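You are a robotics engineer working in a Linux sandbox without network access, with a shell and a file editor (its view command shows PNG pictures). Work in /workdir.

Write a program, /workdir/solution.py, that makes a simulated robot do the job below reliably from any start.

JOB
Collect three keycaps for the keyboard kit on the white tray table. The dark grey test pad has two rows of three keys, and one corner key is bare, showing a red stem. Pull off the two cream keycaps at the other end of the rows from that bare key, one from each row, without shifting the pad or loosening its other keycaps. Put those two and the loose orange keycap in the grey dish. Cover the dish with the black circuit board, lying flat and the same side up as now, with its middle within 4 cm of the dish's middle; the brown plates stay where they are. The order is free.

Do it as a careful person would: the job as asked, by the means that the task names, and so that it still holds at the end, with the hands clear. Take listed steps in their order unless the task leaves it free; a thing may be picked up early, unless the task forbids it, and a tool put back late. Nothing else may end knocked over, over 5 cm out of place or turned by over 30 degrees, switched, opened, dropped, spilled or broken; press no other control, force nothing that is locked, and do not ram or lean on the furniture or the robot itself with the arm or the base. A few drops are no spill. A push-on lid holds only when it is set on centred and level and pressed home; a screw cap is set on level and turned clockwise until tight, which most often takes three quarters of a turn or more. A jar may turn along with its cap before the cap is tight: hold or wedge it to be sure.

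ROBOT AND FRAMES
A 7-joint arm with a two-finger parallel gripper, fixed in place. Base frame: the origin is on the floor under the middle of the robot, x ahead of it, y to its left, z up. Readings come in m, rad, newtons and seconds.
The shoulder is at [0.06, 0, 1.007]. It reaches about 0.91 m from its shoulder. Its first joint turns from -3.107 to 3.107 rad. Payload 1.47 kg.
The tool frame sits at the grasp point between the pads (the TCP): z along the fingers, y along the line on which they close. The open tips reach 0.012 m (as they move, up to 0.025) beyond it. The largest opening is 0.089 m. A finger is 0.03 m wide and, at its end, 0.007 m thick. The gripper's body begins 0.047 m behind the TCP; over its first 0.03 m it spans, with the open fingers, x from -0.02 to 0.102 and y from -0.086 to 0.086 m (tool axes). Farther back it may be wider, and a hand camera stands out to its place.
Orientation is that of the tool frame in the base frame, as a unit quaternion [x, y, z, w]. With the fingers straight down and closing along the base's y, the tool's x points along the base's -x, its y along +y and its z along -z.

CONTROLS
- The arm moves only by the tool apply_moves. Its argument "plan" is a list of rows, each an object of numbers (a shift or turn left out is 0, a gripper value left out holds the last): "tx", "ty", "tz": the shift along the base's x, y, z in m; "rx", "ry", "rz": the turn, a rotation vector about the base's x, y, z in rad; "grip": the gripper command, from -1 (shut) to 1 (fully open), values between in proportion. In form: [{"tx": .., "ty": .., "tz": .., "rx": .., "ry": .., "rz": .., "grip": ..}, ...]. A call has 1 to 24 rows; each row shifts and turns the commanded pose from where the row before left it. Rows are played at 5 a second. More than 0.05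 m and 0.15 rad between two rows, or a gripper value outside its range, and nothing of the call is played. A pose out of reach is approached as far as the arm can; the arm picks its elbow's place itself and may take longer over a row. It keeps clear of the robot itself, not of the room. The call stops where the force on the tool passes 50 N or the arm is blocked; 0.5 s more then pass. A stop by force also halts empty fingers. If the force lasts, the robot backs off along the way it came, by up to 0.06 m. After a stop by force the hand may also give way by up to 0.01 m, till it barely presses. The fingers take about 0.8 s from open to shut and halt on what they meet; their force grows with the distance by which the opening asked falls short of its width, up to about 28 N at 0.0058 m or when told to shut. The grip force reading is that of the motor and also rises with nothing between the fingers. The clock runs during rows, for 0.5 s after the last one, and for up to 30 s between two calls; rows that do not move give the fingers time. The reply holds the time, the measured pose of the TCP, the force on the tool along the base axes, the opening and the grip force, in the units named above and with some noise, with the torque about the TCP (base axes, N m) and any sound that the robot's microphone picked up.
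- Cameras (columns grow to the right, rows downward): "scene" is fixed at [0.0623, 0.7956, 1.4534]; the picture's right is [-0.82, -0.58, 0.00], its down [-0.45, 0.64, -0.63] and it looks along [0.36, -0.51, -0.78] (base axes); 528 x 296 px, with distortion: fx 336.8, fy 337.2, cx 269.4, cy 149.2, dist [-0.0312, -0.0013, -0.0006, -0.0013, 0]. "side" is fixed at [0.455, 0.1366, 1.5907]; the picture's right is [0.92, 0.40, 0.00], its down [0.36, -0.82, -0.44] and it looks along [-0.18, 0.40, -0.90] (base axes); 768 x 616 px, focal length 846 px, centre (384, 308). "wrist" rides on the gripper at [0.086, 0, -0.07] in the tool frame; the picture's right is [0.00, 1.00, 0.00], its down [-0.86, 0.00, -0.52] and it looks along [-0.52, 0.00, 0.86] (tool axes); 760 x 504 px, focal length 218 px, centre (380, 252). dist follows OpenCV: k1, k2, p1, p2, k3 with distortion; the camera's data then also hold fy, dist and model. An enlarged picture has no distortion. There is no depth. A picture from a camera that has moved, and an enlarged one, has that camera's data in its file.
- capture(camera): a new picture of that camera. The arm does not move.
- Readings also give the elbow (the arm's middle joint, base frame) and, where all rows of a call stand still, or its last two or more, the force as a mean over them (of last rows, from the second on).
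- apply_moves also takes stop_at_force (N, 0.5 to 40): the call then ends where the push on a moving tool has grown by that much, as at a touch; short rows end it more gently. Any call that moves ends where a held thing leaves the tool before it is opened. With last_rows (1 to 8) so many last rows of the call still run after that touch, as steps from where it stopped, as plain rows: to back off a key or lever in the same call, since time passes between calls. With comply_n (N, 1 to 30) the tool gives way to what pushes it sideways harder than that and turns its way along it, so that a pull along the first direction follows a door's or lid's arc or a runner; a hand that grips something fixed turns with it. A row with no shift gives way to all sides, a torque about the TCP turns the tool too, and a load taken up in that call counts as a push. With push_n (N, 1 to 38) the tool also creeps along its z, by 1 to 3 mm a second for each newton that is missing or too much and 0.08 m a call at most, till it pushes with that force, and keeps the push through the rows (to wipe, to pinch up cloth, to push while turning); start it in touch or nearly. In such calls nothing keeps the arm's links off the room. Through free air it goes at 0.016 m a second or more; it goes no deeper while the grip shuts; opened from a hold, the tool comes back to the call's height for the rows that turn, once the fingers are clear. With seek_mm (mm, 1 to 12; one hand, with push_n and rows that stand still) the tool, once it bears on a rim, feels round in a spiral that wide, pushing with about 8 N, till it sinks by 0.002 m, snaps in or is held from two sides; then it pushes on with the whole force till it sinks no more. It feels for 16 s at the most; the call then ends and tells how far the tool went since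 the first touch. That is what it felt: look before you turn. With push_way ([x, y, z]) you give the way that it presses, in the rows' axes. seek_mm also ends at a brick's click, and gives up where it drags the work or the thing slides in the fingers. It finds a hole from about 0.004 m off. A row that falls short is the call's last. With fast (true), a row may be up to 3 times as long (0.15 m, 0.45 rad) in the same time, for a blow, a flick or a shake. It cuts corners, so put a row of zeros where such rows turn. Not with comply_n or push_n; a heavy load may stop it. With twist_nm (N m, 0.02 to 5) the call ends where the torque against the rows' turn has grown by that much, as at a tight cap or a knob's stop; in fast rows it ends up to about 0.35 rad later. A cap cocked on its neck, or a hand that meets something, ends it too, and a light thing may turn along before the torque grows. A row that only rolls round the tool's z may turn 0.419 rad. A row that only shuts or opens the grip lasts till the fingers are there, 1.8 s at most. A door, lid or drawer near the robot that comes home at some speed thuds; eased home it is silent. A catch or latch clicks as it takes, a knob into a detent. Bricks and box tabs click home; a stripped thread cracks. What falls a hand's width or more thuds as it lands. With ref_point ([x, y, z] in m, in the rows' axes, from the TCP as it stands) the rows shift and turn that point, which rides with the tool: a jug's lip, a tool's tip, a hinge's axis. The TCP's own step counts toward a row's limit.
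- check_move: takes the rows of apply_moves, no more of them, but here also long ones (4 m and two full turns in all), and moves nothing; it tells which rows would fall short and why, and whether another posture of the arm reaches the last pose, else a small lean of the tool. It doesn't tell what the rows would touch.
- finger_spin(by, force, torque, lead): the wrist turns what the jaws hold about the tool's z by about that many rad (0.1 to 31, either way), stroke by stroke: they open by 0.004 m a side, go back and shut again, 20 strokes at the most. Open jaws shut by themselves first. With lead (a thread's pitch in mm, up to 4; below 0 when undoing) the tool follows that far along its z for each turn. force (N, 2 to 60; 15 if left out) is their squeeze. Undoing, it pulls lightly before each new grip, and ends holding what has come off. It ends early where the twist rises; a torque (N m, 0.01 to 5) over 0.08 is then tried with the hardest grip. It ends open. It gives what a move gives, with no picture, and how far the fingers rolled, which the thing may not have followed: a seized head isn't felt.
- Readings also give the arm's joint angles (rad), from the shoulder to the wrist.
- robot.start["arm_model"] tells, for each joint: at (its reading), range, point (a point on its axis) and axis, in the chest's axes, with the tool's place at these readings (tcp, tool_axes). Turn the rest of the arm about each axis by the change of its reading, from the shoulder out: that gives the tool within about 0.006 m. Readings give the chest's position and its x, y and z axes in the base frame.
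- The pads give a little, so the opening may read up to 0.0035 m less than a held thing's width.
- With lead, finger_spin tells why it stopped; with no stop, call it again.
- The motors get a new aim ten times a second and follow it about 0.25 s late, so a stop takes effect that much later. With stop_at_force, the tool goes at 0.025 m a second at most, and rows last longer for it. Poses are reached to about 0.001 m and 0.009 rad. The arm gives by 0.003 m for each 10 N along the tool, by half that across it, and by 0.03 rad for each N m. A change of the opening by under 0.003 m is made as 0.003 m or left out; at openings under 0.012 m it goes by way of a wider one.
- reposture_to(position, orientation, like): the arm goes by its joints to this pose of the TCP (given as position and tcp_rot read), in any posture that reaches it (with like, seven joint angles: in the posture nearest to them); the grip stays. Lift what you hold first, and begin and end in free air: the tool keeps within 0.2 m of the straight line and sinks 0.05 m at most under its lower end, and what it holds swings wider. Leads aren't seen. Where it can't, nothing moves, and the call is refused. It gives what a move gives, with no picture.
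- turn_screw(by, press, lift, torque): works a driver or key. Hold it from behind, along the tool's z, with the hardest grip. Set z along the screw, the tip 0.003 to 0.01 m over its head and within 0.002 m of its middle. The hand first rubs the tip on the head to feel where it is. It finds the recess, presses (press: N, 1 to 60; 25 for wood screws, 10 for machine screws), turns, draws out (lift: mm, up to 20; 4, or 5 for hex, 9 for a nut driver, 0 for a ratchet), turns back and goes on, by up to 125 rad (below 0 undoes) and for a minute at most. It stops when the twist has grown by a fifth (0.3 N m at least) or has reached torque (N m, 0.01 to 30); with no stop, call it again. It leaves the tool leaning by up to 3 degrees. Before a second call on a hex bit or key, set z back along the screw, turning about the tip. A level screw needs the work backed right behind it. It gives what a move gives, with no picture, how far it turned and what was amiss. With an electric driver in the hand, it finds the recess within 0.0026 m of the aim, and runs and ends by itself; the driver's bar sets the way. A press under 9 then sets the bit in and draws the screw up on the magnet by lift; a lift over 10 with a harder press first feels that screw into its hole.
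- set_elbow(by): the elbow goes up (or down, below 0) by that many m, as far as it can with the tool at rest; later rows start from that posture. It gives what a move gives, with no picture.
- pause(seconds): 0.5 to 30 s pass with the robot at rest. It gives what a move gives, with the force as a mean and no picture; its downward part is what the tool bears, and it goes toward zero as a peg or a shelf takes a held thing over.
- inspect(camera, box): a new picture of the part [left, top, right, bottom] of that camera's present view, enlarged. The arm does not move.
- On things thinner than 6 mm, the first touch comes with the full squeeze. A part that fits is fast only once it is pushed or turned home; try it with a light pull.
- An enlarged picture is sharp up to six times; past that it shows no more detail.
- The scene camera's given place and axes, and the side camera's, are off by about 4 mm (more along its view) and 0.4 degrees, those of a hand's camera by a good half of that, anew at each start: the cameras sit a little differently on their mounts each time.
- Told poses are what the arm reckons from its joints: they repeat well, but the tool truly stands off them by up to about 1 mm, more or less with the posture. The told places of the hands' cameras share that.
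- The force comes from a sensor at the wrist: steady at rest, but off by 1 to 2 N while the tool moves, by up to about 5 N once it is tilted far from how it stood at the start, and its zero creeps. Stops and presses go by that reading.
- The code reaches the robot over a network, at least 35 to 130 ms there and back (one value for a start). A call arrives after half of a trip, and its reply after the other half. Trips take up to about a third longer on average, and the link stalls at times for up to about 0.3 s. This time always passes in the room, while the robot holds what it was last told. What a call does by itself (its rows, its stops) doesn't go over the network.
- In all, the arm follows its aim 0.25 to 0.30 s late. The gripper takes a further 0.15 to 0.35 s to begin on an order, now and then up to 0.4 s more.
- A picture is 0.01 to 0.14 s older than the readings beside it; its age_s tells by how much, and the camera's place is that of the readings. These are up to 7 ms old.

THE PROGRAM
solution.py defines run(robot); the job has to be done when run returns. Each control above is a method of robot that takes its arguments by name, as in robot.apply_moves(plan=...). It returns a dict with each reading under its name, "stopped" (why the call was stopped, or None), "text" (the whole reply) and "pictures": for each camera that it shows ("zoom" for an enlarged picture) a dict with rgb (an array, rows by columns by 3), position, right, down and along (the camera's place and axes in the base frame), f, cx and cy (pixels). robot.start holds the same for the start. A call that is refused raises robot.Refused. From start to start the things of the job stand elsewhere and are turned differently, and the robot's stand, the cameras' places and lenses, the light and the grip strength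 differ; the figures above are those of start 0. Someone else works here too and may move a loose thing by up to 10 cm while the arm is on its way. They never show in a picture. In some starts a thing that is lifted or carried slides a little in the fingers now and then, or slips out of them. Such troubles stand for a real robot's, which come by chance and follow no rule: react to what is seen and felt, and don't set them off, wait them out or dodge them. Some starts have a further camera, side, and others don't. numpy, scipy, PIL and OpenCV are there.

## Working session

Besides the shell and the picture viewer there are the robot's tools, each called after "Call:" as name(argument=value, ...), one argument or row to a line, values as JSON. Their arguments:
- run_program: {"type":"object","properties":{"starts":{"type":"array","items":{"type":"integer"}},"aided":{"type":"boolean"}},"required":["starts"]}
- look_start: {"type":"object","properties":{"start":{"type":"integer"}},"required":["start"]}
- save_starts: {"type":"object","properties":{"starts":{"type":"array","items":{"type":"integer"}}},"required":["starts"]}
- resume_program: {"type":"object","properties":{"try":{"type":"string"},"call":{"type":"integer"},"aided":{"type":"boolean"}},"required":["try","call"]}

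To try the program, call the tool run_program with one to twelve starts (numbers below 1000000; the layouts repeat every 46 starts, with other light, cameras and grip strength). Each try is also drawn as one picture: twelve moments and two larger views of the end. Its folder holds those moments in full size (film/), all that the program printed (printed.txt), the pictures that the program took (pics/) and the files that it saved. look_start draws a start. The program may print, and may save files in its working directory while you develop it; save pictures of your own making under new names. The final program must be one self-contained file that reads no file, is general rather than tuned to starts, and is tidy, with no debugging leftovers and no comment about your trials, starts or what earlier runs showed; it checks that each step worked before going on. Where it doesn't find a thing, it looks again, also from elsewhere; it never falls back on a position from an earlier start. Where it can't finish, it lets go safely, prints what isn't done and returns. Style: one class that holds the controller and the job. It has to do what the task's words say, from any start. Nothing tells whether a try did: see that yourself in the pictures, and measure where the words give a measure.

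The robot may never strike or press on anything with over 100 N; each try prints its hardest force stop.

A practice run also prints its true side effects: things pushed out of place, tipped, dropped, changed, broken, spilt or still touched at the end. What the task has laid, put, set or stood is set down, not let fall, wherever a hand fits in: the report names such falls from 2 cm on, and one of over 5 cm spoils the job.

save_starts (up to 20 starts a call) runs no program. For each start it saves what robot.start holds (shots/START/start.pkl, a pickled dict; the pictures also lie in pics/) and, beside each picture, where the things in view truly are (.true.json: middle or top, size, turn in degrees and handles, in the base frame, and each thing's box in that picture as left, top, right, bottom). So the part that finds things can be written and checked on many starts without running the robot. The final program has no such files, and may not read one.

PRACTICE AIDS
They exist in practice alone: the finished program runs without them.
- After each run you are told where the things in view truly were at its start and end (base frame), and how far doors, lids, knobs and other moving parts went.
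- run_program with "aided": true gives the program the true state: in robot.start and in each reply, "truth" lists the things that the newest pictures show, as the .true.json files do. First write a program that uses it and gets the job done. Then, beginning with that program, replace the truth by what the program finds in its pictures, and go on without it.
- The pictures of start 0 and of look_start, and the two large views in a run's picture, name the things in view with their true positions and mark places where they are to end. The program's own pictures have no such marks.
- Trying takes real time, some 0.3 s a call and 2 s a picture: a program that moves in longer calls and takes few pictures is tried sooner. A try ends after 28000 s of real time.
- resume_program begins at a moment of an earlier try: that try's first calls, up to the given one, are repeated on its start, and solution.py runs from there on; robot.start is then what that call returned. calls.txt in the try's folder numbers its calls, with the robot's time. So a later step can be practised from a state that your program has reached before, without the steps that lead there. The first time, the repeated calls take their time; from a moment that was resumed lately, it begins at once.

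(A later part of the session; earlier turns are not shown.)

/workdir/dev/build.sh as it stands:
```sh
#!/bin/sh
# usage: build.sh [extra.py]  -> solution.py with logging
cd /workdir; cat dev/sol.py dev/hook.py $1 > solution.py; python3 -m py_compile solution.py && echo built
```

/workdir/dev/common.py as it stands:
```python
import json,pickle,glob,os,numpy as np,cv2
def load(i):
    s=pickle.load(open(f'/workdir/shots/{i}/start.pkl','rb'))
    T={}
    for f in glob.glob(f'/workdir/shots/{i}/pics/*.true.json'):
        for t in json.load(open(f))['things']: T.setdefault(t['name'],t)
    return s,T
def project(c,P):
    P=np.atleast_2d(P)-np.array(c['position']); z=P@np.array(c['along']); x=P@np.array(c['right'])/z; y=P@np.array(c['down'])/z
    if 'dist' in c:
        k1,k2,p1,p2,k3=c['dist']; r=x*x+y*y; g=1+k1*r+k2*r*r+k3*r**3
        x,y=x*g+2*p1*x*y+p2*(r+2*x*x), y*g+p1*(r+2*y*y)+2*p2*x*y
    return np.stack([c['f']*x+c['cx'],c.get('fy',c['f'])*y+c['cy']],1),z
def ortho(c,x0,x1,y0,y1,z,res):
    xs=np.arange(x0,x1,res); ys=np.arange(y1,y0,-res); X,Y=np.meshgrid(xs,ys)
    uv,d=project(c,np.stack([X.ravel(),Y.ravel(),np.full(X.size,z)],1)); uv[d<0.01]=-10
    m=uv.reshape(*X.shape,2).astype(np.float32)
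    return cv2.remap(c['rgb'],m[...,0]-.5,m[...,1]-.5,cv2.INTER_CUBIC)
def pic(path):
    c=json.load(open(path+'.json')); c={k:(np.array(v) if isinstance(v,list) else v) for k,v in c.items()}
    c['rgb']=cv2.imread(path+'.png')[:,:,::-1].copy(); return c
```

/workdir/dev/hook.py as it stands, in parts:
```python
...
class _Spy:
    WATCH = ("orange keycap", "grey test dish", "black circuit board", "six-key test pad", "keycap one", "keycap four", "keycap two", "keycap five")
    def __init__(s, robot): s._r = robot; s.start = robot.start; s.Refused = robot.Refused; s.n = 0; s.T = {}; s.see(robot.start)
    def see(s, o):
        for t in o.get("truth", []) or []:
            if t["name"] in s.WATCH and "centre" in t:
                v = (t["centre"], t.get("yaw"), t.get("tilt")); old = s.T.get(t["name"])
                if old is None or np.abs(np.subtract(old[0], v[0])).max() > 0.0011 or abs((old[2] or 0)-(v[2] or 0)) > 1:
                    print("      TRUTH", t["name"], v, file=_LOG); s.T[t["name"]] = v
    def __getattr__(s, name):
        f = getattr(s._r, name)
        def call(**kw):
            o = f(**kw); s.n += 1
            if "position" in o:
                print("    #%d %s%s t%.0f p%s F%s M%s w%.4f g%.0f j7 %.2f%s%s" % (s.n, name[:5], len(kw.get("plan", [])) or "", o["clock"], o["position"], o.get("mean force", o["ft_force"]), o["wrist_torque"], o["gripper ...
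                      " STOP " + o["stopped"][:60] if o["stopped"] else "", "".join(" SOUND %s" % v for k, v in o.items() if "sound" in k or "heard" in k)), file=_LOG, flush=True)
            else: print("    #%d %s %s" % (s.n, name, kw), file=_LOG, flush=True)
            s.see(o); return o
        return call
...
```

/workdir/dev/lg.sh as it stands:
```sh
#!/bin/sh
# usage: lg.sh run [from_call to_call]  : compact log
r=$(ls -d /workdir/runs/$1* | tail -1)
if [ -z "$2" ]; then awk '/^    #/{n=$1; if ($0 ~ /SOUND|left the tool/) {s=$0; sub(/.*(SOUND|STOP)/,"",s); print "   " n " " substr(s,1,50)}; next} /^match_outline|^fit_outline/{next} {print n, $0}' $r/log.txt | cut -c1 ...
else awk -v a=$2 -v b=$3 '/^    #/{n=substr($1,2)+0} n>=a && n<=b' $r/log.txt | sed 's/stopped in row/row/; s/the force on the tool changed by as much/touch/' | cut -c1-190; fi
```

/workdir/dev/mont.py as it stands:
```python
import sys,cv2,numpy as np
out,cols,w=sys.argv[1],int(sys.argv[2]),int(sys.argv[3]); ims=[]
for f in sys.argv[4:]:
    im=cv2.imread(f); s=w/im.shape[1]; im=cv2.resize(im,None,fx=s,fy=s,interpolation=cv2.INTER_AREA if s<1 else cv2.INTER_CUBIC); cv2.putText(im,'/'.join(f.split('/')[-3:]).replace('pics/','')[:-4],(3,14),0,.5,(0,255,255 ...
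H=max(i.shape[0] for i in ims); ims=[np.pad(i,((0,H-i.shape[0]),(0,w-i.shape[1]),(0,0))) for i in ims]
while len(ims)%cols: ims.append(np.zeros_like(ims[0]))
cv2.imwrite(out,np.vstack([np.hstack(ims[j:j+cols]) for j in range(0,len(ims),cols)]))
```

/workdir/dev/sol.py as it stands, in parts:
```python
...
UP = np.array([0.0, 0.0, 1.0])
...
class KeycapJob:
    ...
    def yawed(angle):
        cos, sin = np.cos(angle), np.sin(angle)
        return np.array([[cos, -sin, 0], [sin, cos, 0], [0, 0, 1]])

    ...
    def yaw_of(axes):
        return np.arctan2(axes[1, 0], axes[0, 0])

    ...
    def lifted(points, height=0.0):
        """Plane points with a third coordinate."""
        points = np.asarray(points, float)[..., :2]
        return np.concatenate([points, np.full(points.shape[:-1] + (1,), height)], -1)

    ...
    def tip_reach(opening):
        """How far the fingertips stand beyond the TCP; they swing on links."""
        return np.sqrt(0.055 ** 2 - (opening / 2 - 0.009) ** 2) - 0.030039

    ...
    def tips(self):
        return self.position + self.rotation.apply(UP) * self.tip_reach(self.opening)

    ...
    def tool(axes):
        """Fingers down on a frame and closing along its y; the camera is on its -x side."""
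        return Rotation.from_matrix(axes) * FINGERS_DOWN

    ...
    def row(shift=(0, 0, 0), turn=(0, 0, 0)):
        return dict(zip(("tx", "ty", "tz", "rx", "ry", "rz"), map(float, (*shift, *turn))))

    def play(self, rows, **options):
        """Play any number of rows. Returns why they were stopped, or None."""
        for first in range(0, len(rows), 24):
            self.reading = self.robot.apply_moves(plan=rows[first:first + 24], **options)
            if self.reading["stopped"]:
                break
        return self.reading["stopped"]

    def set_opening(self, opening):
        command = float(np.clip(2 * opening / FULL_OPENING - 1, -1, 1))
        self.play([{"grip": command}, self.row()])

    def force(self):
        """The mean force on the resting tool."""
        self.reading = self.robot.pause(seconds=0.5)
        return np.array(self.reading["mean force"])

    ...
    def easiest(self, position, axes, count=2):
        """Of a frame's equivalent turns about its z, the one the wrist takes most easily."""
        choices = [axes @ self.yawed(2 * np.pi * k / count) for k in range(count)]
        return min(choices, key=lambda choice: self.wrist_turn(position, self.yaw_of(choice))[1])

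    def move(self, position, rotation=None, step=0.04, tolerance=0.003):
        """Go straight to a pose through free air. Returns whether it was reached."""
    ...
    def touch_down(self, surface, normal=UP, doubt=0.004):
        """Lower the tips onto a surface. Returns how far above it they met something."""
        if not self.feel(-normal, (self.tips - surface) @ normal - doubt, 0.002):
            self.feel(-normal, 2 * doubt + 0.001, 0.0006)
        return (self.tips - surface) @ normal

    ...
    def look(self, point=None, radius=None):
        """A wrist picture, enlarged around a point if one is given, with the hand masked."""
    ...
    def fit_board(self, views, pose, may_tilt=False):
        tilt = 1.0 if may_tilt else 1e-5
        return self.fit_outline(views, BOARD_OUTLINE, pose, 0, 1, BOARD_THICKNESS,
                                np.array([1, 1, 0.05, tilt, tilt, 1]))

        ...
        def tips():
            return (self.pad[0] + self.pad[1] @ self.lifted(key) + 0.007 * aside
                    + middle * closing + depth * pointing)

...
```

```bash
cd /workdir; python3 dev/mont.py dev/m.png 2 700 runs/023_start2/pics/236_zoom.png runs/023_start2/pics/238_zoom.png runs/023_start2/pics/242_wrist.png runs/023_start2/pics/263_wrist.png; sh dev/lg.sh 023 190 232; cat dev/base.py | head -60
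```

```text
    #190 capture {'camera': 'wrist'}
match_outline -> (0.8348,([0.5168, 0.4597, 0.7571],A(87.0,tilt 0.0)))
track_dish -> 0.1199
plan_release -> ([0.036, 0.03, 0.0],A(-93.0,tilt 0.0))
    #191 apply12 t291 p[0.4887, 0.4967, 0.8054] F[0.1, 0.4, 0.0] M[-0.06, 0.02, 0.0] w0.0168 g28 j7 -0.57
      TRUTH orange keycap ([0.489, 0.493, 0.784], -3.0, 1)
    #192 capture {'camera': 'wrist'}
match_outline -> (0.9422,([0.4073, 0.5017, 0.7571],A(90.0,tilt 0.0)))
track_dish -> 0.1199
    #193 apply15 t295 p[0.4885, 0.4968, 0.7821] F[0.5, 0.5, 0.6] M[-0.08, 0.11, 0.0] w0.0168 g28 j7 -0.56 STOP row 14: touch 
      TRUTH orange keycap ([0.488, 0.493, 0.761], -3.0, 1)
      TRUTH keycap five ([0.52, 0.417, 0.765], -1.0, 0)
touch_down -> 0.0140
    #194 apply2 t297 p[0.4885, 0.4968, 0.7821] F[0.58, 0.49, 0.3] M[-0.08, 0.11, 0.0] w0.0240 g0 j7 -0.56
    #195 apply5 t298 p[0.4884, 0.4969, 0.8125] F[0.2, 0.7, 0.3] M[-0.09, 0.03, -0.01] w0.0240 g0 j7 -0.56
put_in_dish -> True
    #196 apply2 t299 p[0.4885, 0.4964, 0.8239] F[0.4, 0.9, 0.4] M[-0.12, 0.06, -0.01] w0.0240 g0 j7 -0.57
    #197 apply4 t301 p[0.4052, 0.4671, 0.8671] F[0.5, 0.8, -0.1] M[-0.12, 0.08, 0.0] w0.0240 g0 j7 -0.49
    #198 inspect {'camera': 'wrist', 'box': [240, 0, 514, 291]}
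match_outline -> (0.9413,([0.4043, 0.5017, 0.7571],A(90.0,tilt 0.0)))
    #199 apply4 t303 p[0.3278, 0.5018, 0.8665] F[0.5, 0.2, 0.3] M[-0.02, 0.07, -0.01] w0.0240 g0 j7 -0.43
    #200 inspect {'camera': 'wrist', 'box': [183, 2, 472, 304]}
    #201 apply3 t304 p[0.2485, 0.4986, 0.8668] F[0.0, 0.3, 0.6] M[-0.03, 0.01, 0.0] w0.0240 g0 j7 -0.30
    #202 inspect {'camera': 'wrist', 'box': [283, 2, 576, 304]}
match_outline -> (0.8134,([0.2873, 0.5182, 0.7441],A(90.0,tilt 0.0)))
match_outline -> (0.8623,([0.2833, 0.5202, 0.7571],A(90.0,tilt 0.0)))
fit_outline -> (0.9557,([0.2865, 0.518, 0.7465],A(92.3,tilt 0.2)))
fit_outline -> (0.9557,([0.2865, 0.518, 0.7466],A(92.3,tilt 0.2)))
fit_outline -> (0.9557,([0.2865, 0.518, 0.7466],A(92.3,tilt 0.2)))
measure_board -> True
plan_cover -> (0.0030,[0.4043, 0.5017, 0.7571],A(90.0,tilt 0.0))
    #203 apply2 t307 p[0.2488, 0.4987, 0.8668] F[0.13, 0.33, 0.53] M[-0.02, 0.04, 0.0] w0.0660 g0 j7 -0.30
    #204 apply3 t308 p[0.2867, 0.5214, 0.8234] F[0.3, 0.6, 0.0] M[-0.08, 0.05, 0.0] w0.0660 g0 j7 -0.32
    #205 apply2 t309 p[0.286, 0.5209, 0.7914] F[0.4, 0.6, 0.5] M[-0.07, 0.06, 0.0] w0.0660 g0 j7 -0.29
    #206 capture {'camera': 'wrist'}
fit_outline -> (0.9420,([0.2864, 0.5178, 0.7468],A(92.3,tilt 0.0)))
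    #207 apply3 t310 p[0.2864, 0.5204, 0.7745] F[0.7, 0.2, 0.1] M[-0.02, 0.09, -0.01] w0.0660 g0 j7 -0.29
    #208 apply2 t311 p[0.2861, 0.5214, 0.7734] F[0.6, 0.3, -0.1] M[-0.03, 0.08, 0.0] w0.0660 g0 j7 -0.29
    #209 pause t312 p[0.2861, 0.5214, 0.7734] F[0.61, 0.23, 0.07] M[-0.02, 0.08, 0.0] w0.0660 g0 j7 -0.29
    #210 apply2 t314 p[0.2863, 0.5213, 0.7703] F[0.4, 0.7, 0.2] M[-0.1, 0.06, 0.0] w0.0660 g0 j7 -0.29
    #211 apply16 t316 p[0.2862, 0.5215, 0.7671] F[0.1, 0.8, 1.0] M[-0.09, 0.01, 0.0] w0.0660 g0 j7 -0.29 STOP row 10: touch 
touch_down -> 0.0011
    #212 apply1 t317 p[0.2864, 0.5214, 0.7697] F[0.5, 0.6, 0.2] M[-0.08, 0.07, 0.0] w0.0660 g0 j7 -0.29
    #213 apply2 t319 p[0.2864, 0.5214, 0.7697] F[0.61, 0.5, 0.26] M[-0.07, 0.09, 0.0] w0.0840 g0 j7 -0.28
    #214 apply4 t320 p[0.2862, 0.5208, 0.7621] F[0.8, 0.6, 0.3] M[-0.07, 0.11, 0.0] w0.0840 g0 j7 -0.28
    #215 apply2 t321 p[0.2862, 0.5208, 0.7623] F[0.9, 0.5, 0.5] M[-0.07, 0.13, 0.0] w0.0840 g0 j7 -0.28
    #216 apply2 t323 p[0.2874, 0.5222, 0.766] F[0.82, -0.16, 3.94] M[-0.03, 0.23, 0.01] w0.0689 g2 j7 -0.29
    #217 pause t324 p[0.2874, 0.5222, 0.766] F[0.9, -0.45, 6.04] M[-0.07, 0.23, 0.02] w0.0689 g3 j7 -0.29
    #218 apply2 t326 p[0.2874, 0.522, 0.7663] F[0.95, -0.05, 0.33] M[0.01, 0.12, 0.0] w0.0888 g0 j7 -0.29
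      TRUTH black circuit board ([0.285, 0.518, 0.747], -90.0, 0)
lift_board -> False
    #219 apply3 t328 p[0.286, 0.5214, 0.8199] F[0.5, 0.4, 0.1] M[-0.04, 0.08, 0.0] w0.0888 g0 j7 -0.31
    #220 apply2 t328 p[0.2875, 0.5216, 0.8244] F[0.3, 0.5, 0.0] M[-0.06, 0.04, -0.01] w0.0888 g0 j7 -0.32
    #221 apply3 t330 p[0.328, 0.4994, 0.8664] F[0.9, 0.4, 0.1] M[-0.05, 0.13, 0.0] w0.0888 g0 j7 -0.42
    #222 inspect {'camera': 'wrist', 'box': [182, 2, 472, 304]}
    #223 apply4 t331 p[0.2467, 0.497, 0.8667] F[0.3, 0.1, 0.3] M[-0.01, 0.04, 0.0] w0.0888 g0 j7 -0.29
    #224 inspect {'camera': 'wrist', 'box': [284, 5, 576, 304]}
match_outline -> (0.7649,([0.2865, 0.518, 0.7441],A(90.0,tilt 0.0)))
match_outline -> (0.7801,([0.2825, 0.524, 0.7571],A(90.0,tilt 0.0)))
fit_outline -> (0.9478,([0.2851, 0.5188, 0.7466],A(92.7,tilt 0.7)))
fit_outline -> (0.9478,([0.2851, 0.5188, 0.7466],A(92.7,tilt 0.7)))
fit_outline -> (0.9478,([0.2851, 0.5188, 0.7466],A(92.7,tilt 0.7)))
measure_board -> True
    #225 capture {'camera': 'wrist'}
match_outline -> (0.8145,([0.4073, 0.5017, 0.7571],A(90.0,tilt 0.0)))
track_dish -> 0.0030
dish_is_covered -> False
plan_cover -> (0.0030,[0.4073, 0.5017, 0.7571],A(90.0,tilt 0.0))
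    #226 apply2 t334 p[0.2471, 0.4971, 0.8668] F[0.39, 0.15, 0.29] M[-0.01, 0.06, 0.0] w0.0660 g0 j7 -0.29
    #227 apply3 t336 p[0.2849, 0.521, 0.8237] F[0.1, 0.3, 0.6] M[-0.03, 0.01, -0.01] w0.0660 g0 j7 -0.31
    #228 apply2 t336 p[0.2851, 0.5222, 0.7907] F[0.6, 0.4, 0.2] M[-0.06, 0.08, -0.01] w0.0660 g0 j7 -0.29
    #229 capture {'camera': 'wrist'}
fit_outline -> (0.9203,([0.2851, 0.5186, 0.7468],A(92.7,tilt 0.0)))
    #230 apply3 t338 p[0.2848, 0.5217, 0.7746] F[0.3, 0.4, 0.3] M[-0.06, 0.04, 0.0] w0.0660 g0 j7 -0.28
    #231 pause t339 p[0.2849, 0.5218, 0.7747] F[0.32, 0.37, 0.3] M[-0.04, 0.06, 0.0] w0.0660 g0 j7 -0.28
    #232 apply3 t340 p[0.2849, 0.5218, 0.77] F[0.6, 0.4, 0.6] M[-0.05, 0.09, 0.0] w0.0660 g0 j7 -0.28
import numpy as np, cv2, pickle, time
from scipy.spatial.transform import Rotation as Rot
DOWN=Rot.from_quat([0,1,0,0])
def Rz(a): return Rot.from_rotvec([0,0,a])
def ext(w): return 0.012+np.sqrt(0.055**2-(w/2-0.009)**2)-0.042039
def gcmd(w): return float(np.clip(w/0.0888*2-1,-1,1))
class D:
    def __init__(s,robot):
        s.r=robot; s.last=robot.start; s.p=np.array(s.last['position']); s.R=Rot.from_quat(s.last['tcp_rot']); s.T={}; s.up(s.last); s.n=0
    def up(s,o):
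        s.last=o if 'position' in o else s.last
        for t in o.get('truth',[]) or []: s.T[t['name']]=t
        return o
    def say(s,tag=''):
        o=s.last; print(tag,'t',o['clock'],'p',o['position'],'F',o['ft_force'],'M',o['wrist_torque'],'w',o['gripper_width'],'gf',o['gripper_force'],'stop',o['stopped'], {k:v for k,v in o.items() if 'sound' in k or 'mean' in k})
    def sync(s):
        s.p=np.array(s.last['position']); s.R=Rot.from_quat(s.last['tcp_rot'])
    def go(s,p=None,R=None,w=None,step=0.04,hold=0,**kw):
        p=s.p if p is None else np.array(p,float); R=s.R if R is None else R
        d=p-s.p; rv=(R*s.R.inv()).as_rotvec()
        n=max(1,int(np.ceil(max(np.linalg.norm(d)/step,np.linalg.norm(rv)/0.14))))
        row=dict(zip(['tx','ty','tz','rx','ry','rz'],map(float,np.r_[d,rv]/n)))
        if w is not None: row['grip']=gcmd(w)
        rows=[row]*n+[{'tx':0.0}]*hold
        while rows:
            o=s.up(s.r.apply_moves(plan=rows[:24],**kw)); rows=rows[24:]
            if o['stopped']: s.sync(); return o
        s.p,s.R=p,R
        return o
    def cap(s,cam='wrist'):
        return s.up(s.r.capture(camera=cam))['pictures'][cam]
    def zoom(s,P,half,cam='wrist',c=None):
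        c=c or s.cap(cam); d=np.array(P)-c['position']; z=d@c['along']; u=c['f']*(d@c['right'])/z+c['cx']; v=c['f']*(d@c['down'])/z+c['cy']; h=c['f']*half/z
        H,W=c['rgb'].shape[:2]
        o=s.up(s.r.inspect(camera=cam,box=[int(max(0,u-h*1.5)),int(max(0,v-h)),int(min(W,u+h*1.5)),int(min(H,v+h))]))
        return o['pictures']['zoom']
    def camat(s,P,R,dist):
        "TCP position that puts P on the camera axis at this distance"
        return np.array(P)-R.apply(np.array([0.086,0,-0.07])+dist*np.array([-0.518,0,0.855]))
def tr(d,*names):
    d.cap()
    print('     ',' | '.join(f"{t['name'][-8:]} {t.get('centre')} {t.get('yaw')} {t.get('tilt')}" for t in d.last['truth'] if any(t['name'].endswith(n) for n in names)))
KEYS=('four','one','five','two','test pad')
```

View /workdir/dev/m.png

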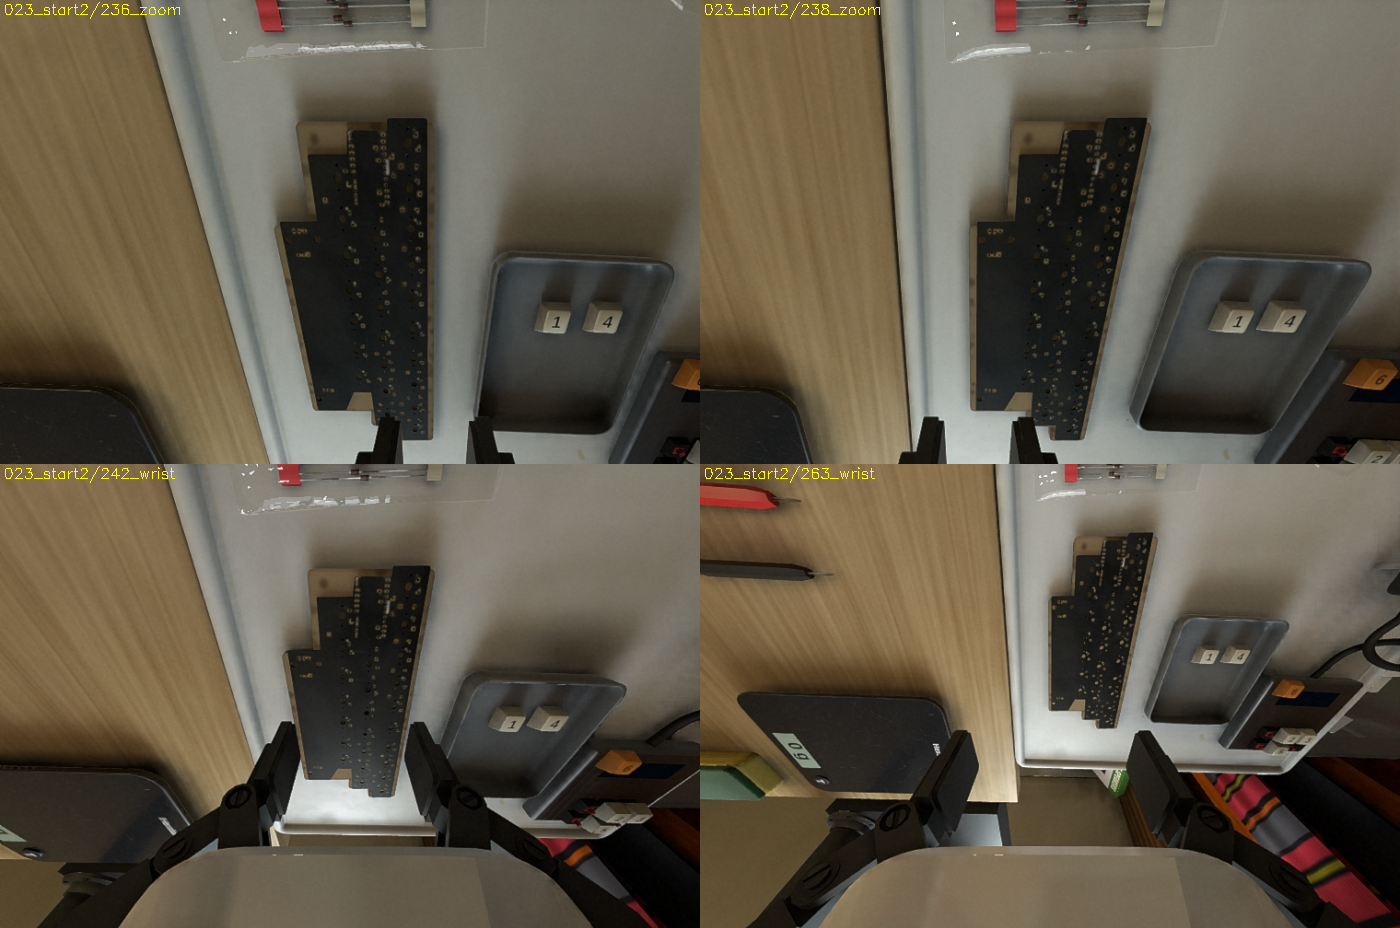

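```bash
cd /workdir; python3 - <<'E'
import re
s=open('dev/hook.py').read()
s=s.replace('''    def __init__(s, robot): s._r = robot; s.start = robot.start;''','''    def __init__(s, robot):
        s._r = robot; s.start = dict(robot.start)
        if "wrist" not in (s.start.get("pictures") or {}): s.start["pictures"] = {c: robot.capture(camera=c)["pictures"][c] for c in ("wrist", "scene")}
        s.start.setdefault("chest position", [0, 0, 1.0069])
       ''')
s=s.replace('"keycap five")','"keycap five", "brown plates")')
open('dev/hook.py','w').write(s)
E
sed -n 14,22p dev/hook.py; python3 - <<'E'
import sys; sys.path.insert(0,'/workdir/dev')
from common import *
s,T=load(2)
for n,t in T.items():
    if any(k in n for k in ('plate','board','dish','pad','cap')): print(n,{k:v for k,v in t.items() if k not in('name','box')})
E
grep -n -i "plate" runs/007_start2/printed.txt | head
```

```text
    return str(v)[:40]
class _Spy:
    WATCH = ("orange keycap", "grey test dish", "black circuit board", "six-key test pad", "keycap one", "keycap four", "keycap two", "keycap five", "brown plates")
    def __init__(s, robot):
        s._r = robot; s.start = dict(robot.start)
        if "wrist" not in (s.start.get("pictures") or {}): s.start["pictures"] = {c: robot.capture(camera=c)["pictures"][c] for c in ("wrist", "scene")}
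        s.start.setdefault("chest position", [0, 0, 1.0069])
        s.Refused = robot.Refused; s.n = 0; s.T = {}; s.see(robot.start)
    def see(s, o):
keycap four {'centre': [0.501, 0.415, 0.765], 'size': [0.018, 0.018, 0.009], 'yaw': 0.0, 'tilt': 0, 'foot_top_z': [0.761, 0.77]}
test dish {'top': [0.405, 0.5, 0.744], 'size': [0.109, 0.089], 'yaw': -90.0}
keycap one {'centre': [0.501, 0.434, 0.765], 'size': [0.018, 0.018, 0.009], 'yaw': 0.0, 'tilt': 0, 'foot_top_z': [0.761, 0.77]}
orange keycap {'centre': [0.409, 0.385, 0.744], 'size': [0.018, 0.018, 0.009], 'yaw': -156.0, 'tilt': 0, 'foot_top_z': [0.74, 0.749]}
black circuit board {'centre': [0.287, 0.518, 0.747], 'size': [0.188, 0.082, 0.002], 'yaw': -90.0, 'tilt': 0, 'foot_top_z': [0.746, 0.748]}
grey test dish {'centre': [0.405, 0.5, 0.749], 'size': [0.115, 0.095, 0.018], 'yaw': -90.0, 'tilt': 0, 'foot_top_z': [0.74, 0.758]}
six-key test pad {'centre': [0.52, 0.45, 0.751], 'size': [0.1, 0.1, 0.023], 'yaw': 0.0, 'tilt': 0, 'foot_top_z': [0.74, 0.763]}
keycap five {'centre': [0.52, 0.415, 0.765], 'size': [0.018, 0.018, 0.009], 'yaw': 0.0, 'tilt': 0, 'foot_top_z': [0.761, 0.77]}
keycap two {'centre': [0.52, 0.434, 0.765], 'size': [0.018, 0.018, 0.009], 'yaw': 0.0, 'tilt': 0, 'foot_top_z': [0.761, 0.77]}
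keycap three {'centre': [0.539, 0.434, 0.765], 'size': [0.018, 0.018, 0.009], 'yaw': 0.0, 'tilt': 0, 'foot_top_z': [0.761, 0.77]}
brown stepped plate {'centre': [0.286, 0.516, 0.744], 'size': [0.189, 0.09, 0.003], 'yaw': -90.0, 'tilt': 0, 'foot_top_z': [0.743, 0.746]}
six-key test pad cord {'centre': [0.53, 0.535, 0.766], 'corners': [[0.548, 0.544, 0.774], [0.52, 0.57, 0.772], [0.52, 0.5, 0.748], [0.52, 0.5, 0.748]], 'top_z': 0.789}
six-key test pad plug {'centre': [0.52, 0.6, 0.761], 'size': [0.036, 0.04, 0.043], 'yaw': 0.0, 'tilt': 0, 'foot_top_z': [0.74, 0.783]}
31:      it board [0.288, 0.519, 0.749] -92.0 1 | ed plate [0.293, 0.516, 0.744] -92.0 0 | ed plate [0.293, 0.516, 0.741] -92.0 0
33:      it board [0.288, 0.519, 0.765] -92.0 1 | ed plate [0.293, 0.516, 0.744] -92.0 0 | ed plate [0.293, 0.516, 0.741] -92.0 0
```

```bash
cd /workdir; sed -i 's/"brown plates")/"brown stepped plate")/' dev/hook.py; cat > dev/e_board.py <<'E'
def _main(job):
    job.level = 0.74
    middle, axes = np.array([0.2864, 0.5178, 0.7476]), job.yawed(np.radians(92.3))
    spot = middle + 0.003 * axes[:, 0]
    rot = job.tool(job.easiest(spot, axes))
    def say(tag):
        F = job.force(); job.robot.capture(camera="wrist"); T = job.robot.T
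        print(tag, "p", job.position, "tips %.4f" % job.tips[2], "F", F, "w %.4f g %.1f" % (job.opening, job.reading["gripper_force"]), T["black circuit board"], T["brown stepped plate"])
    for pre, final in ((0.0005, 0.074), (0.0015, 0.074), (0.0015, 0.068)):
        job.set_opening(0.0805)
        job.move(spot + (0.005 + job.tip_reach(0.0805)) * UP, rot, 0.01, 0.0005)
        say("above")
        print("touch", job.touch_down(spot - 0.0016 * UP, doubt=0.003)); say("touched")
        job.play([job.row(-pre * UP)]); say("pre")
        job.set_opening(0.0775); say("0775")
        job.set_opening(final); say("final")
        job.play([job.row(0.002 * UP)] * 4); say("lifted")
        job.touch_down(job.tips - 0.007 * UP); say("down")
        job.set_opening(0.0805); job.play([job.row(0.004 * UP)] * 2); say("off")
        agreement, pose = job.fit_board([job.look()], (middle, axes))
        middle = job.lifted(pose[0], 0.7476); axes = pose[1]; spot = middle + 0.003 * axes[:, 0]; rot = job.tool(job.easiest(spot, axes)); print(agreement, middle, job.yaw_of(axes))
E
sh dev/build.sh dev/e_board.py
```

```text
built
```

Call:
resume_program(
  try="023_start2",
  call=207,
  aided=true,
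)

```text
start 2: the program ran to its end; ended at 397 s after 91 calls; force stops 0; side effects: none; picture: runs/024_start2/film.png
truly, at the start (base frame, m): keycap four middle [0.501, 0.415, 0.765], turned 0.0 degrees; test dish top [0.405, 0.5, 0.744], turned -90.0 degrees; keycap one middle [0.501, 0.434, 0.765], turned 0.0 degrees; orange keycap middle [0.409, 0.385, 0.744], turned -156.0 degrees; black circuit board middle [0.287, 0.518, 0.747], turned -90.0 degrees; grey test dish middle [0.405, 0.5, 0.749], turned -90.0 degrees; six-key test pad middle [0.52, 0.45, 0.751], turned 0.0 degrees; keycap five middle [0.52, 0.415, 0.765], turned 0.0 degrees; keycap two middle [0.52, 0.434, 0.765], turned 0.0 degrees; test key six middle [0.539, 0.415, 0.762], slid to -0.0 (shut 0.0, open 0.004); keycap three middle [0.539, 0.434, 0.765], turned 0.0 degrees; brown stepped plate middle [0.286, 0.516, 0.744], turned -90.0 degrees; brown stepped plate middle [0.286, 0.516, 0.741], turned -90.0 degrees; six-key test pad cord middle [0.53, 0.535, 0.766]; six-key test pad plug middle [0.52, 0.6, 0.761], turned 0.0 degrees; flat pin box middle [0.656, 0.418, 0.703], turned -110.0 degrees
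truly, at the end (base frame, m): keycap four middle [0.428, 0.523, 0.748], turned 0.0 degrees; test dish top [0.405, 0.5, 0.744], turned -90.0 degrees; keycap one middle [0.398, 0.521, 0.748], turned -1.0 degrees; orange keycap middle [0.488, 0.493, 0.76], turned -3.0 degrees; black circuit board middle [0.271, 0.519, 0.747], turned -89.0 degrees; grey test dish middle [0.405, 0.5, 0.749], turned -90.0 degrees; six-key test pad middle [0.52, 0.452, 0.751], turned -1.0 degrees; brown stepped plate middle [0.285, 0.517, 0.744], turned -90.0 degrees; brown stepped plate middle [0.285, 0.517, 0.741], turned -90.0 degrees; narrow red and cream diode strip middle [0.284, 0.655, 0.742], turned -177.0 degrees; audio jack middle [0.243, 0.657, 0.743], turned -97.0 degrees; reset switch middle [0.235, 0.665, 0.743], turned -114.0 degrees; brass standoff middle [0.242, 0.679, 0.742], turned -85.0 degrees; wide clear parts bag middle [0.286, 0.683, 0.743]; 12-way socket strip middle [0.235, 0.687, 0.742], turned -89.0 degrees; 12-way socket strip middle [0.248, 0.692, 0.742], turned -83.0 degrees
truly, parts that move: test key six slides from 0 (shut) to 4 (open) mm: -0 at the start, -0 to -0 on the way, -0 at the end
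4 0.52] w 0.0809 g 0.1 ([0.28, 0.518, 0.747], -90.0, 0) ([0.286, 0.516, 0.741], -90.0, 0)
touch 1.8473386672934744e-05
touched p [0.2797 0.5205 0.7615] tips 0.7465 F [0.94 0.23 0.86] w 0.0811 g 0.2 ([0.28, 0.518, 0.747], -90.0, 0) ([0.286, 0.516, 0.741], -90.0, 0)
pre p [0.2796 0.5208 0.761 ] tips 0.7460 F [ 0.79 -0.71  3.37] w 0.0811 g 0.7 ([0.28, 0.518, 0.747], -90.0, 0) ([0.286, 0.516, 0.741], -90.0, 0)
0775 p [0.2811 0.5208 0.7622] tips 0.7461 F [1.43 0.26 4.93] w 0.0780 g 2.1 ([0.28, 0.518, 0.747], -90.0, 0) ([0.286, 0.516, 0.741], -90.0, 0)
final p [0.2795 0.522  0.7646] tips 0.7474 F [ 0.42 -0.97  3.01] w 0.0744 g 0.7 ([0.273, 0.519, 0.747], -89.0, 0) ([0.285, 0.517, 0.741], -90.0, 0)
lifted p [0.2794 0.5222 0.7706] tips 0.7533 F [0.99 0.15 0.08] w 0.0739 g 0.0 ([0.273, 0.519, 0.747], -89.0, 0) ([0.285, 0.517, 0.741], -90.0, 0)
down p [0.2795 0.522  0.7649] tips 0.7476 F [0.43 0.36 0.95] w 0.0739 g 0.2 ([0.273, 0.519, 0.747], -89.0, 0) ([0.285, 0.517, 0.741], -90.0, 0)
off p [0.2795 0.5223 0.7728] tips 0.7578 F [0.48 0.09 0.2 ] w 0.0811 g 0.0 ([0.273, 0.519, 0.747], -89.0, 0) ([0.285, 0.517, 0.741], -90.0, 0)
0.9567901234567902 [0.2742583  0.51811132 0.7476    ] 1.6326088661843705
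above p [0.2742 0.5216 0.7674] tips 0.7524 F [0.55 0.14 0.31] w 0.0811 g 0.0 ([0.273, 0.519, 0.747], -89.0, 0) ([0.285, 0.517, 0.741], -90.0, 0)
touch 0.00028801013616075455
touched p [0.2741 0.5221 0.7613] tips 0.7463 F [-0.21  0.03  1.84] w 0.0811 g 0.4 ([0.273, 0.519, 0.747], -89.0, 0) ([0.286, 0.517, 0.741], -90.0, 0)
pre p [0.2744 0.5219 0.7609] tips 0.7461 F [0.07 0.95 3.19] w 0.0816 g 0.4 ([0.273, 0.519, 0.747], -89.0, 0) ([0.286, 0.517, 0.741], -90.0, 0)
0775 p [0.2753 0.5219 0.7622] tips 0.7461 F [1.7  0.05 3.85] w 0.0780 g 1.5 ([0.276, 0.519, 0.747], -89.0, 0) ([0.285, 0.517, 0.741], -90.0, 0)
final p [0.2751 0.5227 0.7658] tips 0.7471 F [-0.06 -0.15  3.62] w 0.0689 g 0.8 ([0.271, 0.519, 0.75], -89.0, 8) ([0.285, 0.517, 0.741], -90.0, 0)
lifted p [0.2751 0.5234 0.7718] tips 0.7530 F [ 0.73 -0.06  0.05] w 0.0684 g 0.0 ([0.271, 0.519, 0.747], -89.0, 0) ([0.285, 0.517, 0.741], -90.0, 0)
down p [0.2752 0.5234 0.7668] tips 0.7480 F [0.71 0.32 1.32] w 0.0684 g 0.1 ([0.271, 0.519, 0.747], -89.0, 0) ([0.285, 0.517, 0.741], -90.0, 0)
off p [0.2752 0.5229 0.7748] tips 0.7595 F [0.55 0.28 0.35] w 0.0804 g 0.1 ([0.271, 0.519, 0.747], -89.0, 0) ([0.285, 0.517, 0.741], -90.0, 0)
0.9333333333333333 [0.27232026 0.51807625 0.7476    ] 1.6381019803285841
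t=397 calls=89 level=0.74
```

```bash
cd /workdir; cat runs/024_start2/printed.txt | cut -c1-170 | head -12; grep -n "" runs/007_start2/printed.txt | sed -n 18,36p | cut -c1-220; grep -n -B12 -A16 "0.082" runs/007_start2/solution.py | tail -50
```

```text
above p [0.286  0.5206 0.7673] tips 0.7522 F [0.5  0.38 0.46] w 0.0809 g 0.1 ([0.287, 0.518, 0.747], -90.0, 0) ([0.286, 0.516, 0.741], -90.0, 0)
touch 0.0001879756496975249
touched p [0.2862 0.521  0.7612] tips 0.7462 F [0.29 0.25 1.08] w 0.0811 g 0.9 ([0.287, 0.518, 0.747], -90.0, 0) ([0.286, 0.516, 0.741], -90.0, 0)
pre p [0.2863 0.5211 0.761 ] tips 0.7460 F [0.72 0.4  2.51] w 0.0811 g 0.6 ([0.287, 0.518, 0.747], -90.0, 0) ([0.286, 0.516, 0.741], -90.0, 0)
0775 p [0.2865 0.5217 0.7623] tips 0.7462 F [ 0.37 -0.15  5.21] w 0.0780 g 2.3 ([0.287, 0.518, 0.747], -90.0, 0) ([0.286, 0.516, 0.741], -90.0, 0)
final p [0.286  0.5219 0.7645] tips 0.7472 F [0.98 0.1  2.27] w 0.0739 g 0.1 ([0.28, 0.518, 0.747], -90.0, 0) ([0.286, 0.516, 0.741], -90.0, 0)
lifted p [0.2855 0.522  0.7718] tips 0.7545 F [0.84 0.27 0.04] w 0.0739 g 0.1 ([0.28, 0.518, 0.747], -90.0, 0) ([0.286, 0.516, 0.741], -90.0, 0)
down p [0.2857 0.5218 0.7649] tips 0.7476 F [0.12 0.61 0.79] w 0.0739 g 0.3 ([0.28, 0.518, 0.747], -90.0, 0) ([0.286, 0.516, 0.741], -90.0, 0)
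off p [0.2856 0.522  0.7728] tips 0.7577 F [0.43 0.47 0.1 ] w 0.0809 g 0.1 ([0.28, 0.518, 0.747], -90.0, 0) ([0.286, 0.516, 0.741], -90.0, 0)
0.9382716049382716 [0.27998869 0.51718594 0.7476    ] 1.6150482247370803
above p [0.2804 0.52   0.7678] tips 0.7527 F [0.34 0.44 0.52] w 0.0809 g 0.1 ([0.28, 0.518, 0.747], -90.0, 0) ([0.286, 0.516, 0.741], -90.0, 0)
touch 1.8473386672934744e-05
18:touch t 94.8 p [0.2872, 0.5188, 0.7662] F [0.2, 0.4, 0.8] M [-0.05, 0.05, 0.0] w 0.0701 gf 0.4 stop stopped in row 13: the force on the tool changed by as much as was asked; the commanded pose now lies on the row's li
19:rest t 95.9 p [0.2872, 0.5188, 0.7662] F [0.1, 0.4, 0.6] M [-0.05, 0.05, 0.0] w 0.0701 gf 0.1 stop None {'mean force': [0.13, 0.34, 0.62]}
20:  tip z 0.7479853726273622
21:above t 98.0 p [0.2866, 0.5173, 0.7685] F [-0.1, 0.0, 0.2] M [0.0, -0.02, 0.0] w 0.078 gf 0.0 stop None {'mean force': [-0.09, 0.06, 0.03]}
22:touch t 101.6 p [0.2867, 0.5177, 0.7632] F [0.2, -0.2, 1.1] M [-0.01, 0.07, 0.01] w 0.0785 gf 0.0 stop stopped in row 15: the force on the tool changed by as much as was asked; the commanded pose now lies on the row's
23:rest t 102.7 p [0.2867, 0.5179, 0.7633] F [0.2, -0.4, 1.0] M [0.01, 0.07, 0.02] w 0.078 gf 0.6 stop None {'mean force': [0.14, -0.37, 0.95]}
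24:  tip z 0.7475262777135355
25:down t 106.2 p [0.2865, 0.5176, 0.7599] F [0.4, 0.2, -0.1] M [-0.04, 0.05, 0.0] w 0.0888 gf 0.1 stop None {'mean force': [0.18, 0.36, -0.27]}
26: t 107.6 p [0.2865, 0.5175, 0.7599] F [0.2, 0.3, -0.1] M [-0.05, 0.03, 0.0] w 0.0847 gf 0.0 stop None {'mean force': [0.28, 0.28, -0.09]}
27: t 108.9 p [0.2864, 0.5179, 0.7606] F [-0.3, 0.7, 1.1] M [-0.07, 0.01, 0.02] w 0.0823 gf 1.2 stop None {'mean force': [-0.27, 0.4, 0.81]}
28: t 111.2 p [0.2878, 0.518, 0.7621] F [0.9, 0.4, 2.9] M [-0.03, -0.11, 0.04] w 0.0785 gf 1.1 stop stopped in row 3: the held thing left the tool; the commanded pose is now the measured one {'mean force': [-0.73, 0.58, 
29: t 113.3 p [0.2873, 0.5185, 0.763] F [0.2, -0.7, 5.3] M [-0.19, -0.21, 0.01] w 0.0761 gf 16.8 stop None {'mean force': [0.62, 0.13, 3.91]}
30:up t 115.7 p [0.2866, 0.5184, 0.7652] F [0.0, 0.4, -0.2] M [-0.06, 0.0, 0.0] w 0.0761 gf 16.4 stop None {'mean force': [0.05, 0.14, -0.27]}
31:      it board [0.288, 0.519, 0.749] -92.0 1 | ed plate [0.293, 0.516, 0.744] -92.0 0 | ed plate [0.293, 0.516, 0.741] -92.0 0
32:up t 118.1 p [0.2868, 0.518, 0.7809] F [0.4, 0.2, -0.4] M [-0.04, 0.06, 0.0] w 0.0761 gf 16.1 stop None {'mean force': [0.34, 0.24, -0.38]}
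33:      it board [0.288, 0.519, 0.765] -92.0 1 | ed plate [0.293, 0.516, 0.744] -92.0 0 | ed plate [0.293, 0.516, 0.741] -92.0 0
52-    b=np.array(d.T['black circuit board']['centre']); print(b)
53-    R=Rz(-np.pi/2)*DOWN
54-    d.go([b[0],b[1],0.80],R,w=0.06); d.say()
55-    for w in [0.03,0.05,0.07,0.078]:
56-        d.go([b[0],b[1],0.748+ext(w)+0.004],R,w=w,hold=2); d.say('above')
57-        d.go(d.p-[0,0,0.010],stop_at_force=3,step=0.0005); d.say('touch')
58-        d.up(robot.pause(seconds=0.5)); d.say('rest'); top=d.last['position'][2]-ext(d.last['gripper_width'])+0.0003*d.last['mean force'][2]; print('  tip z',top)
59-        d.go(d.p+[0,0,0.005])
60-    d.go([b[0],b[1],0.78],R,w=0.0888,hold=2)
61-    d.go([b[0],b[1],top+ext(0.0888)+0.0005],R,hold=3); d.say('down')
62-    d.up(robot.inspect(camera='wrist',box=[240,200,520,386]))
63-    d.go(w=0.085,hold=2); d.say()
64:    d.go(w=0.082,hold=2); d.say()
65-    d.go(w=0.078,hold=2); d.say()
66-    d.go(w=0.07,hold=2); d.say()
67-    d.up(robot.inspect(camera='wrist',box=[240,200,520,386]))
68-    d.go(d.p+[0,0,0.005],step=0.001,hold=2); d.say('up'); tr(d,'board','plate')
69-    d.go(d.p+[0,0,0.015],step=0.003,hold=2); d.say('up'); tr(d,'board','plate')
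70-    d.up(robot.inspect(camera='wrist',box=[240,200,520,386]))
```

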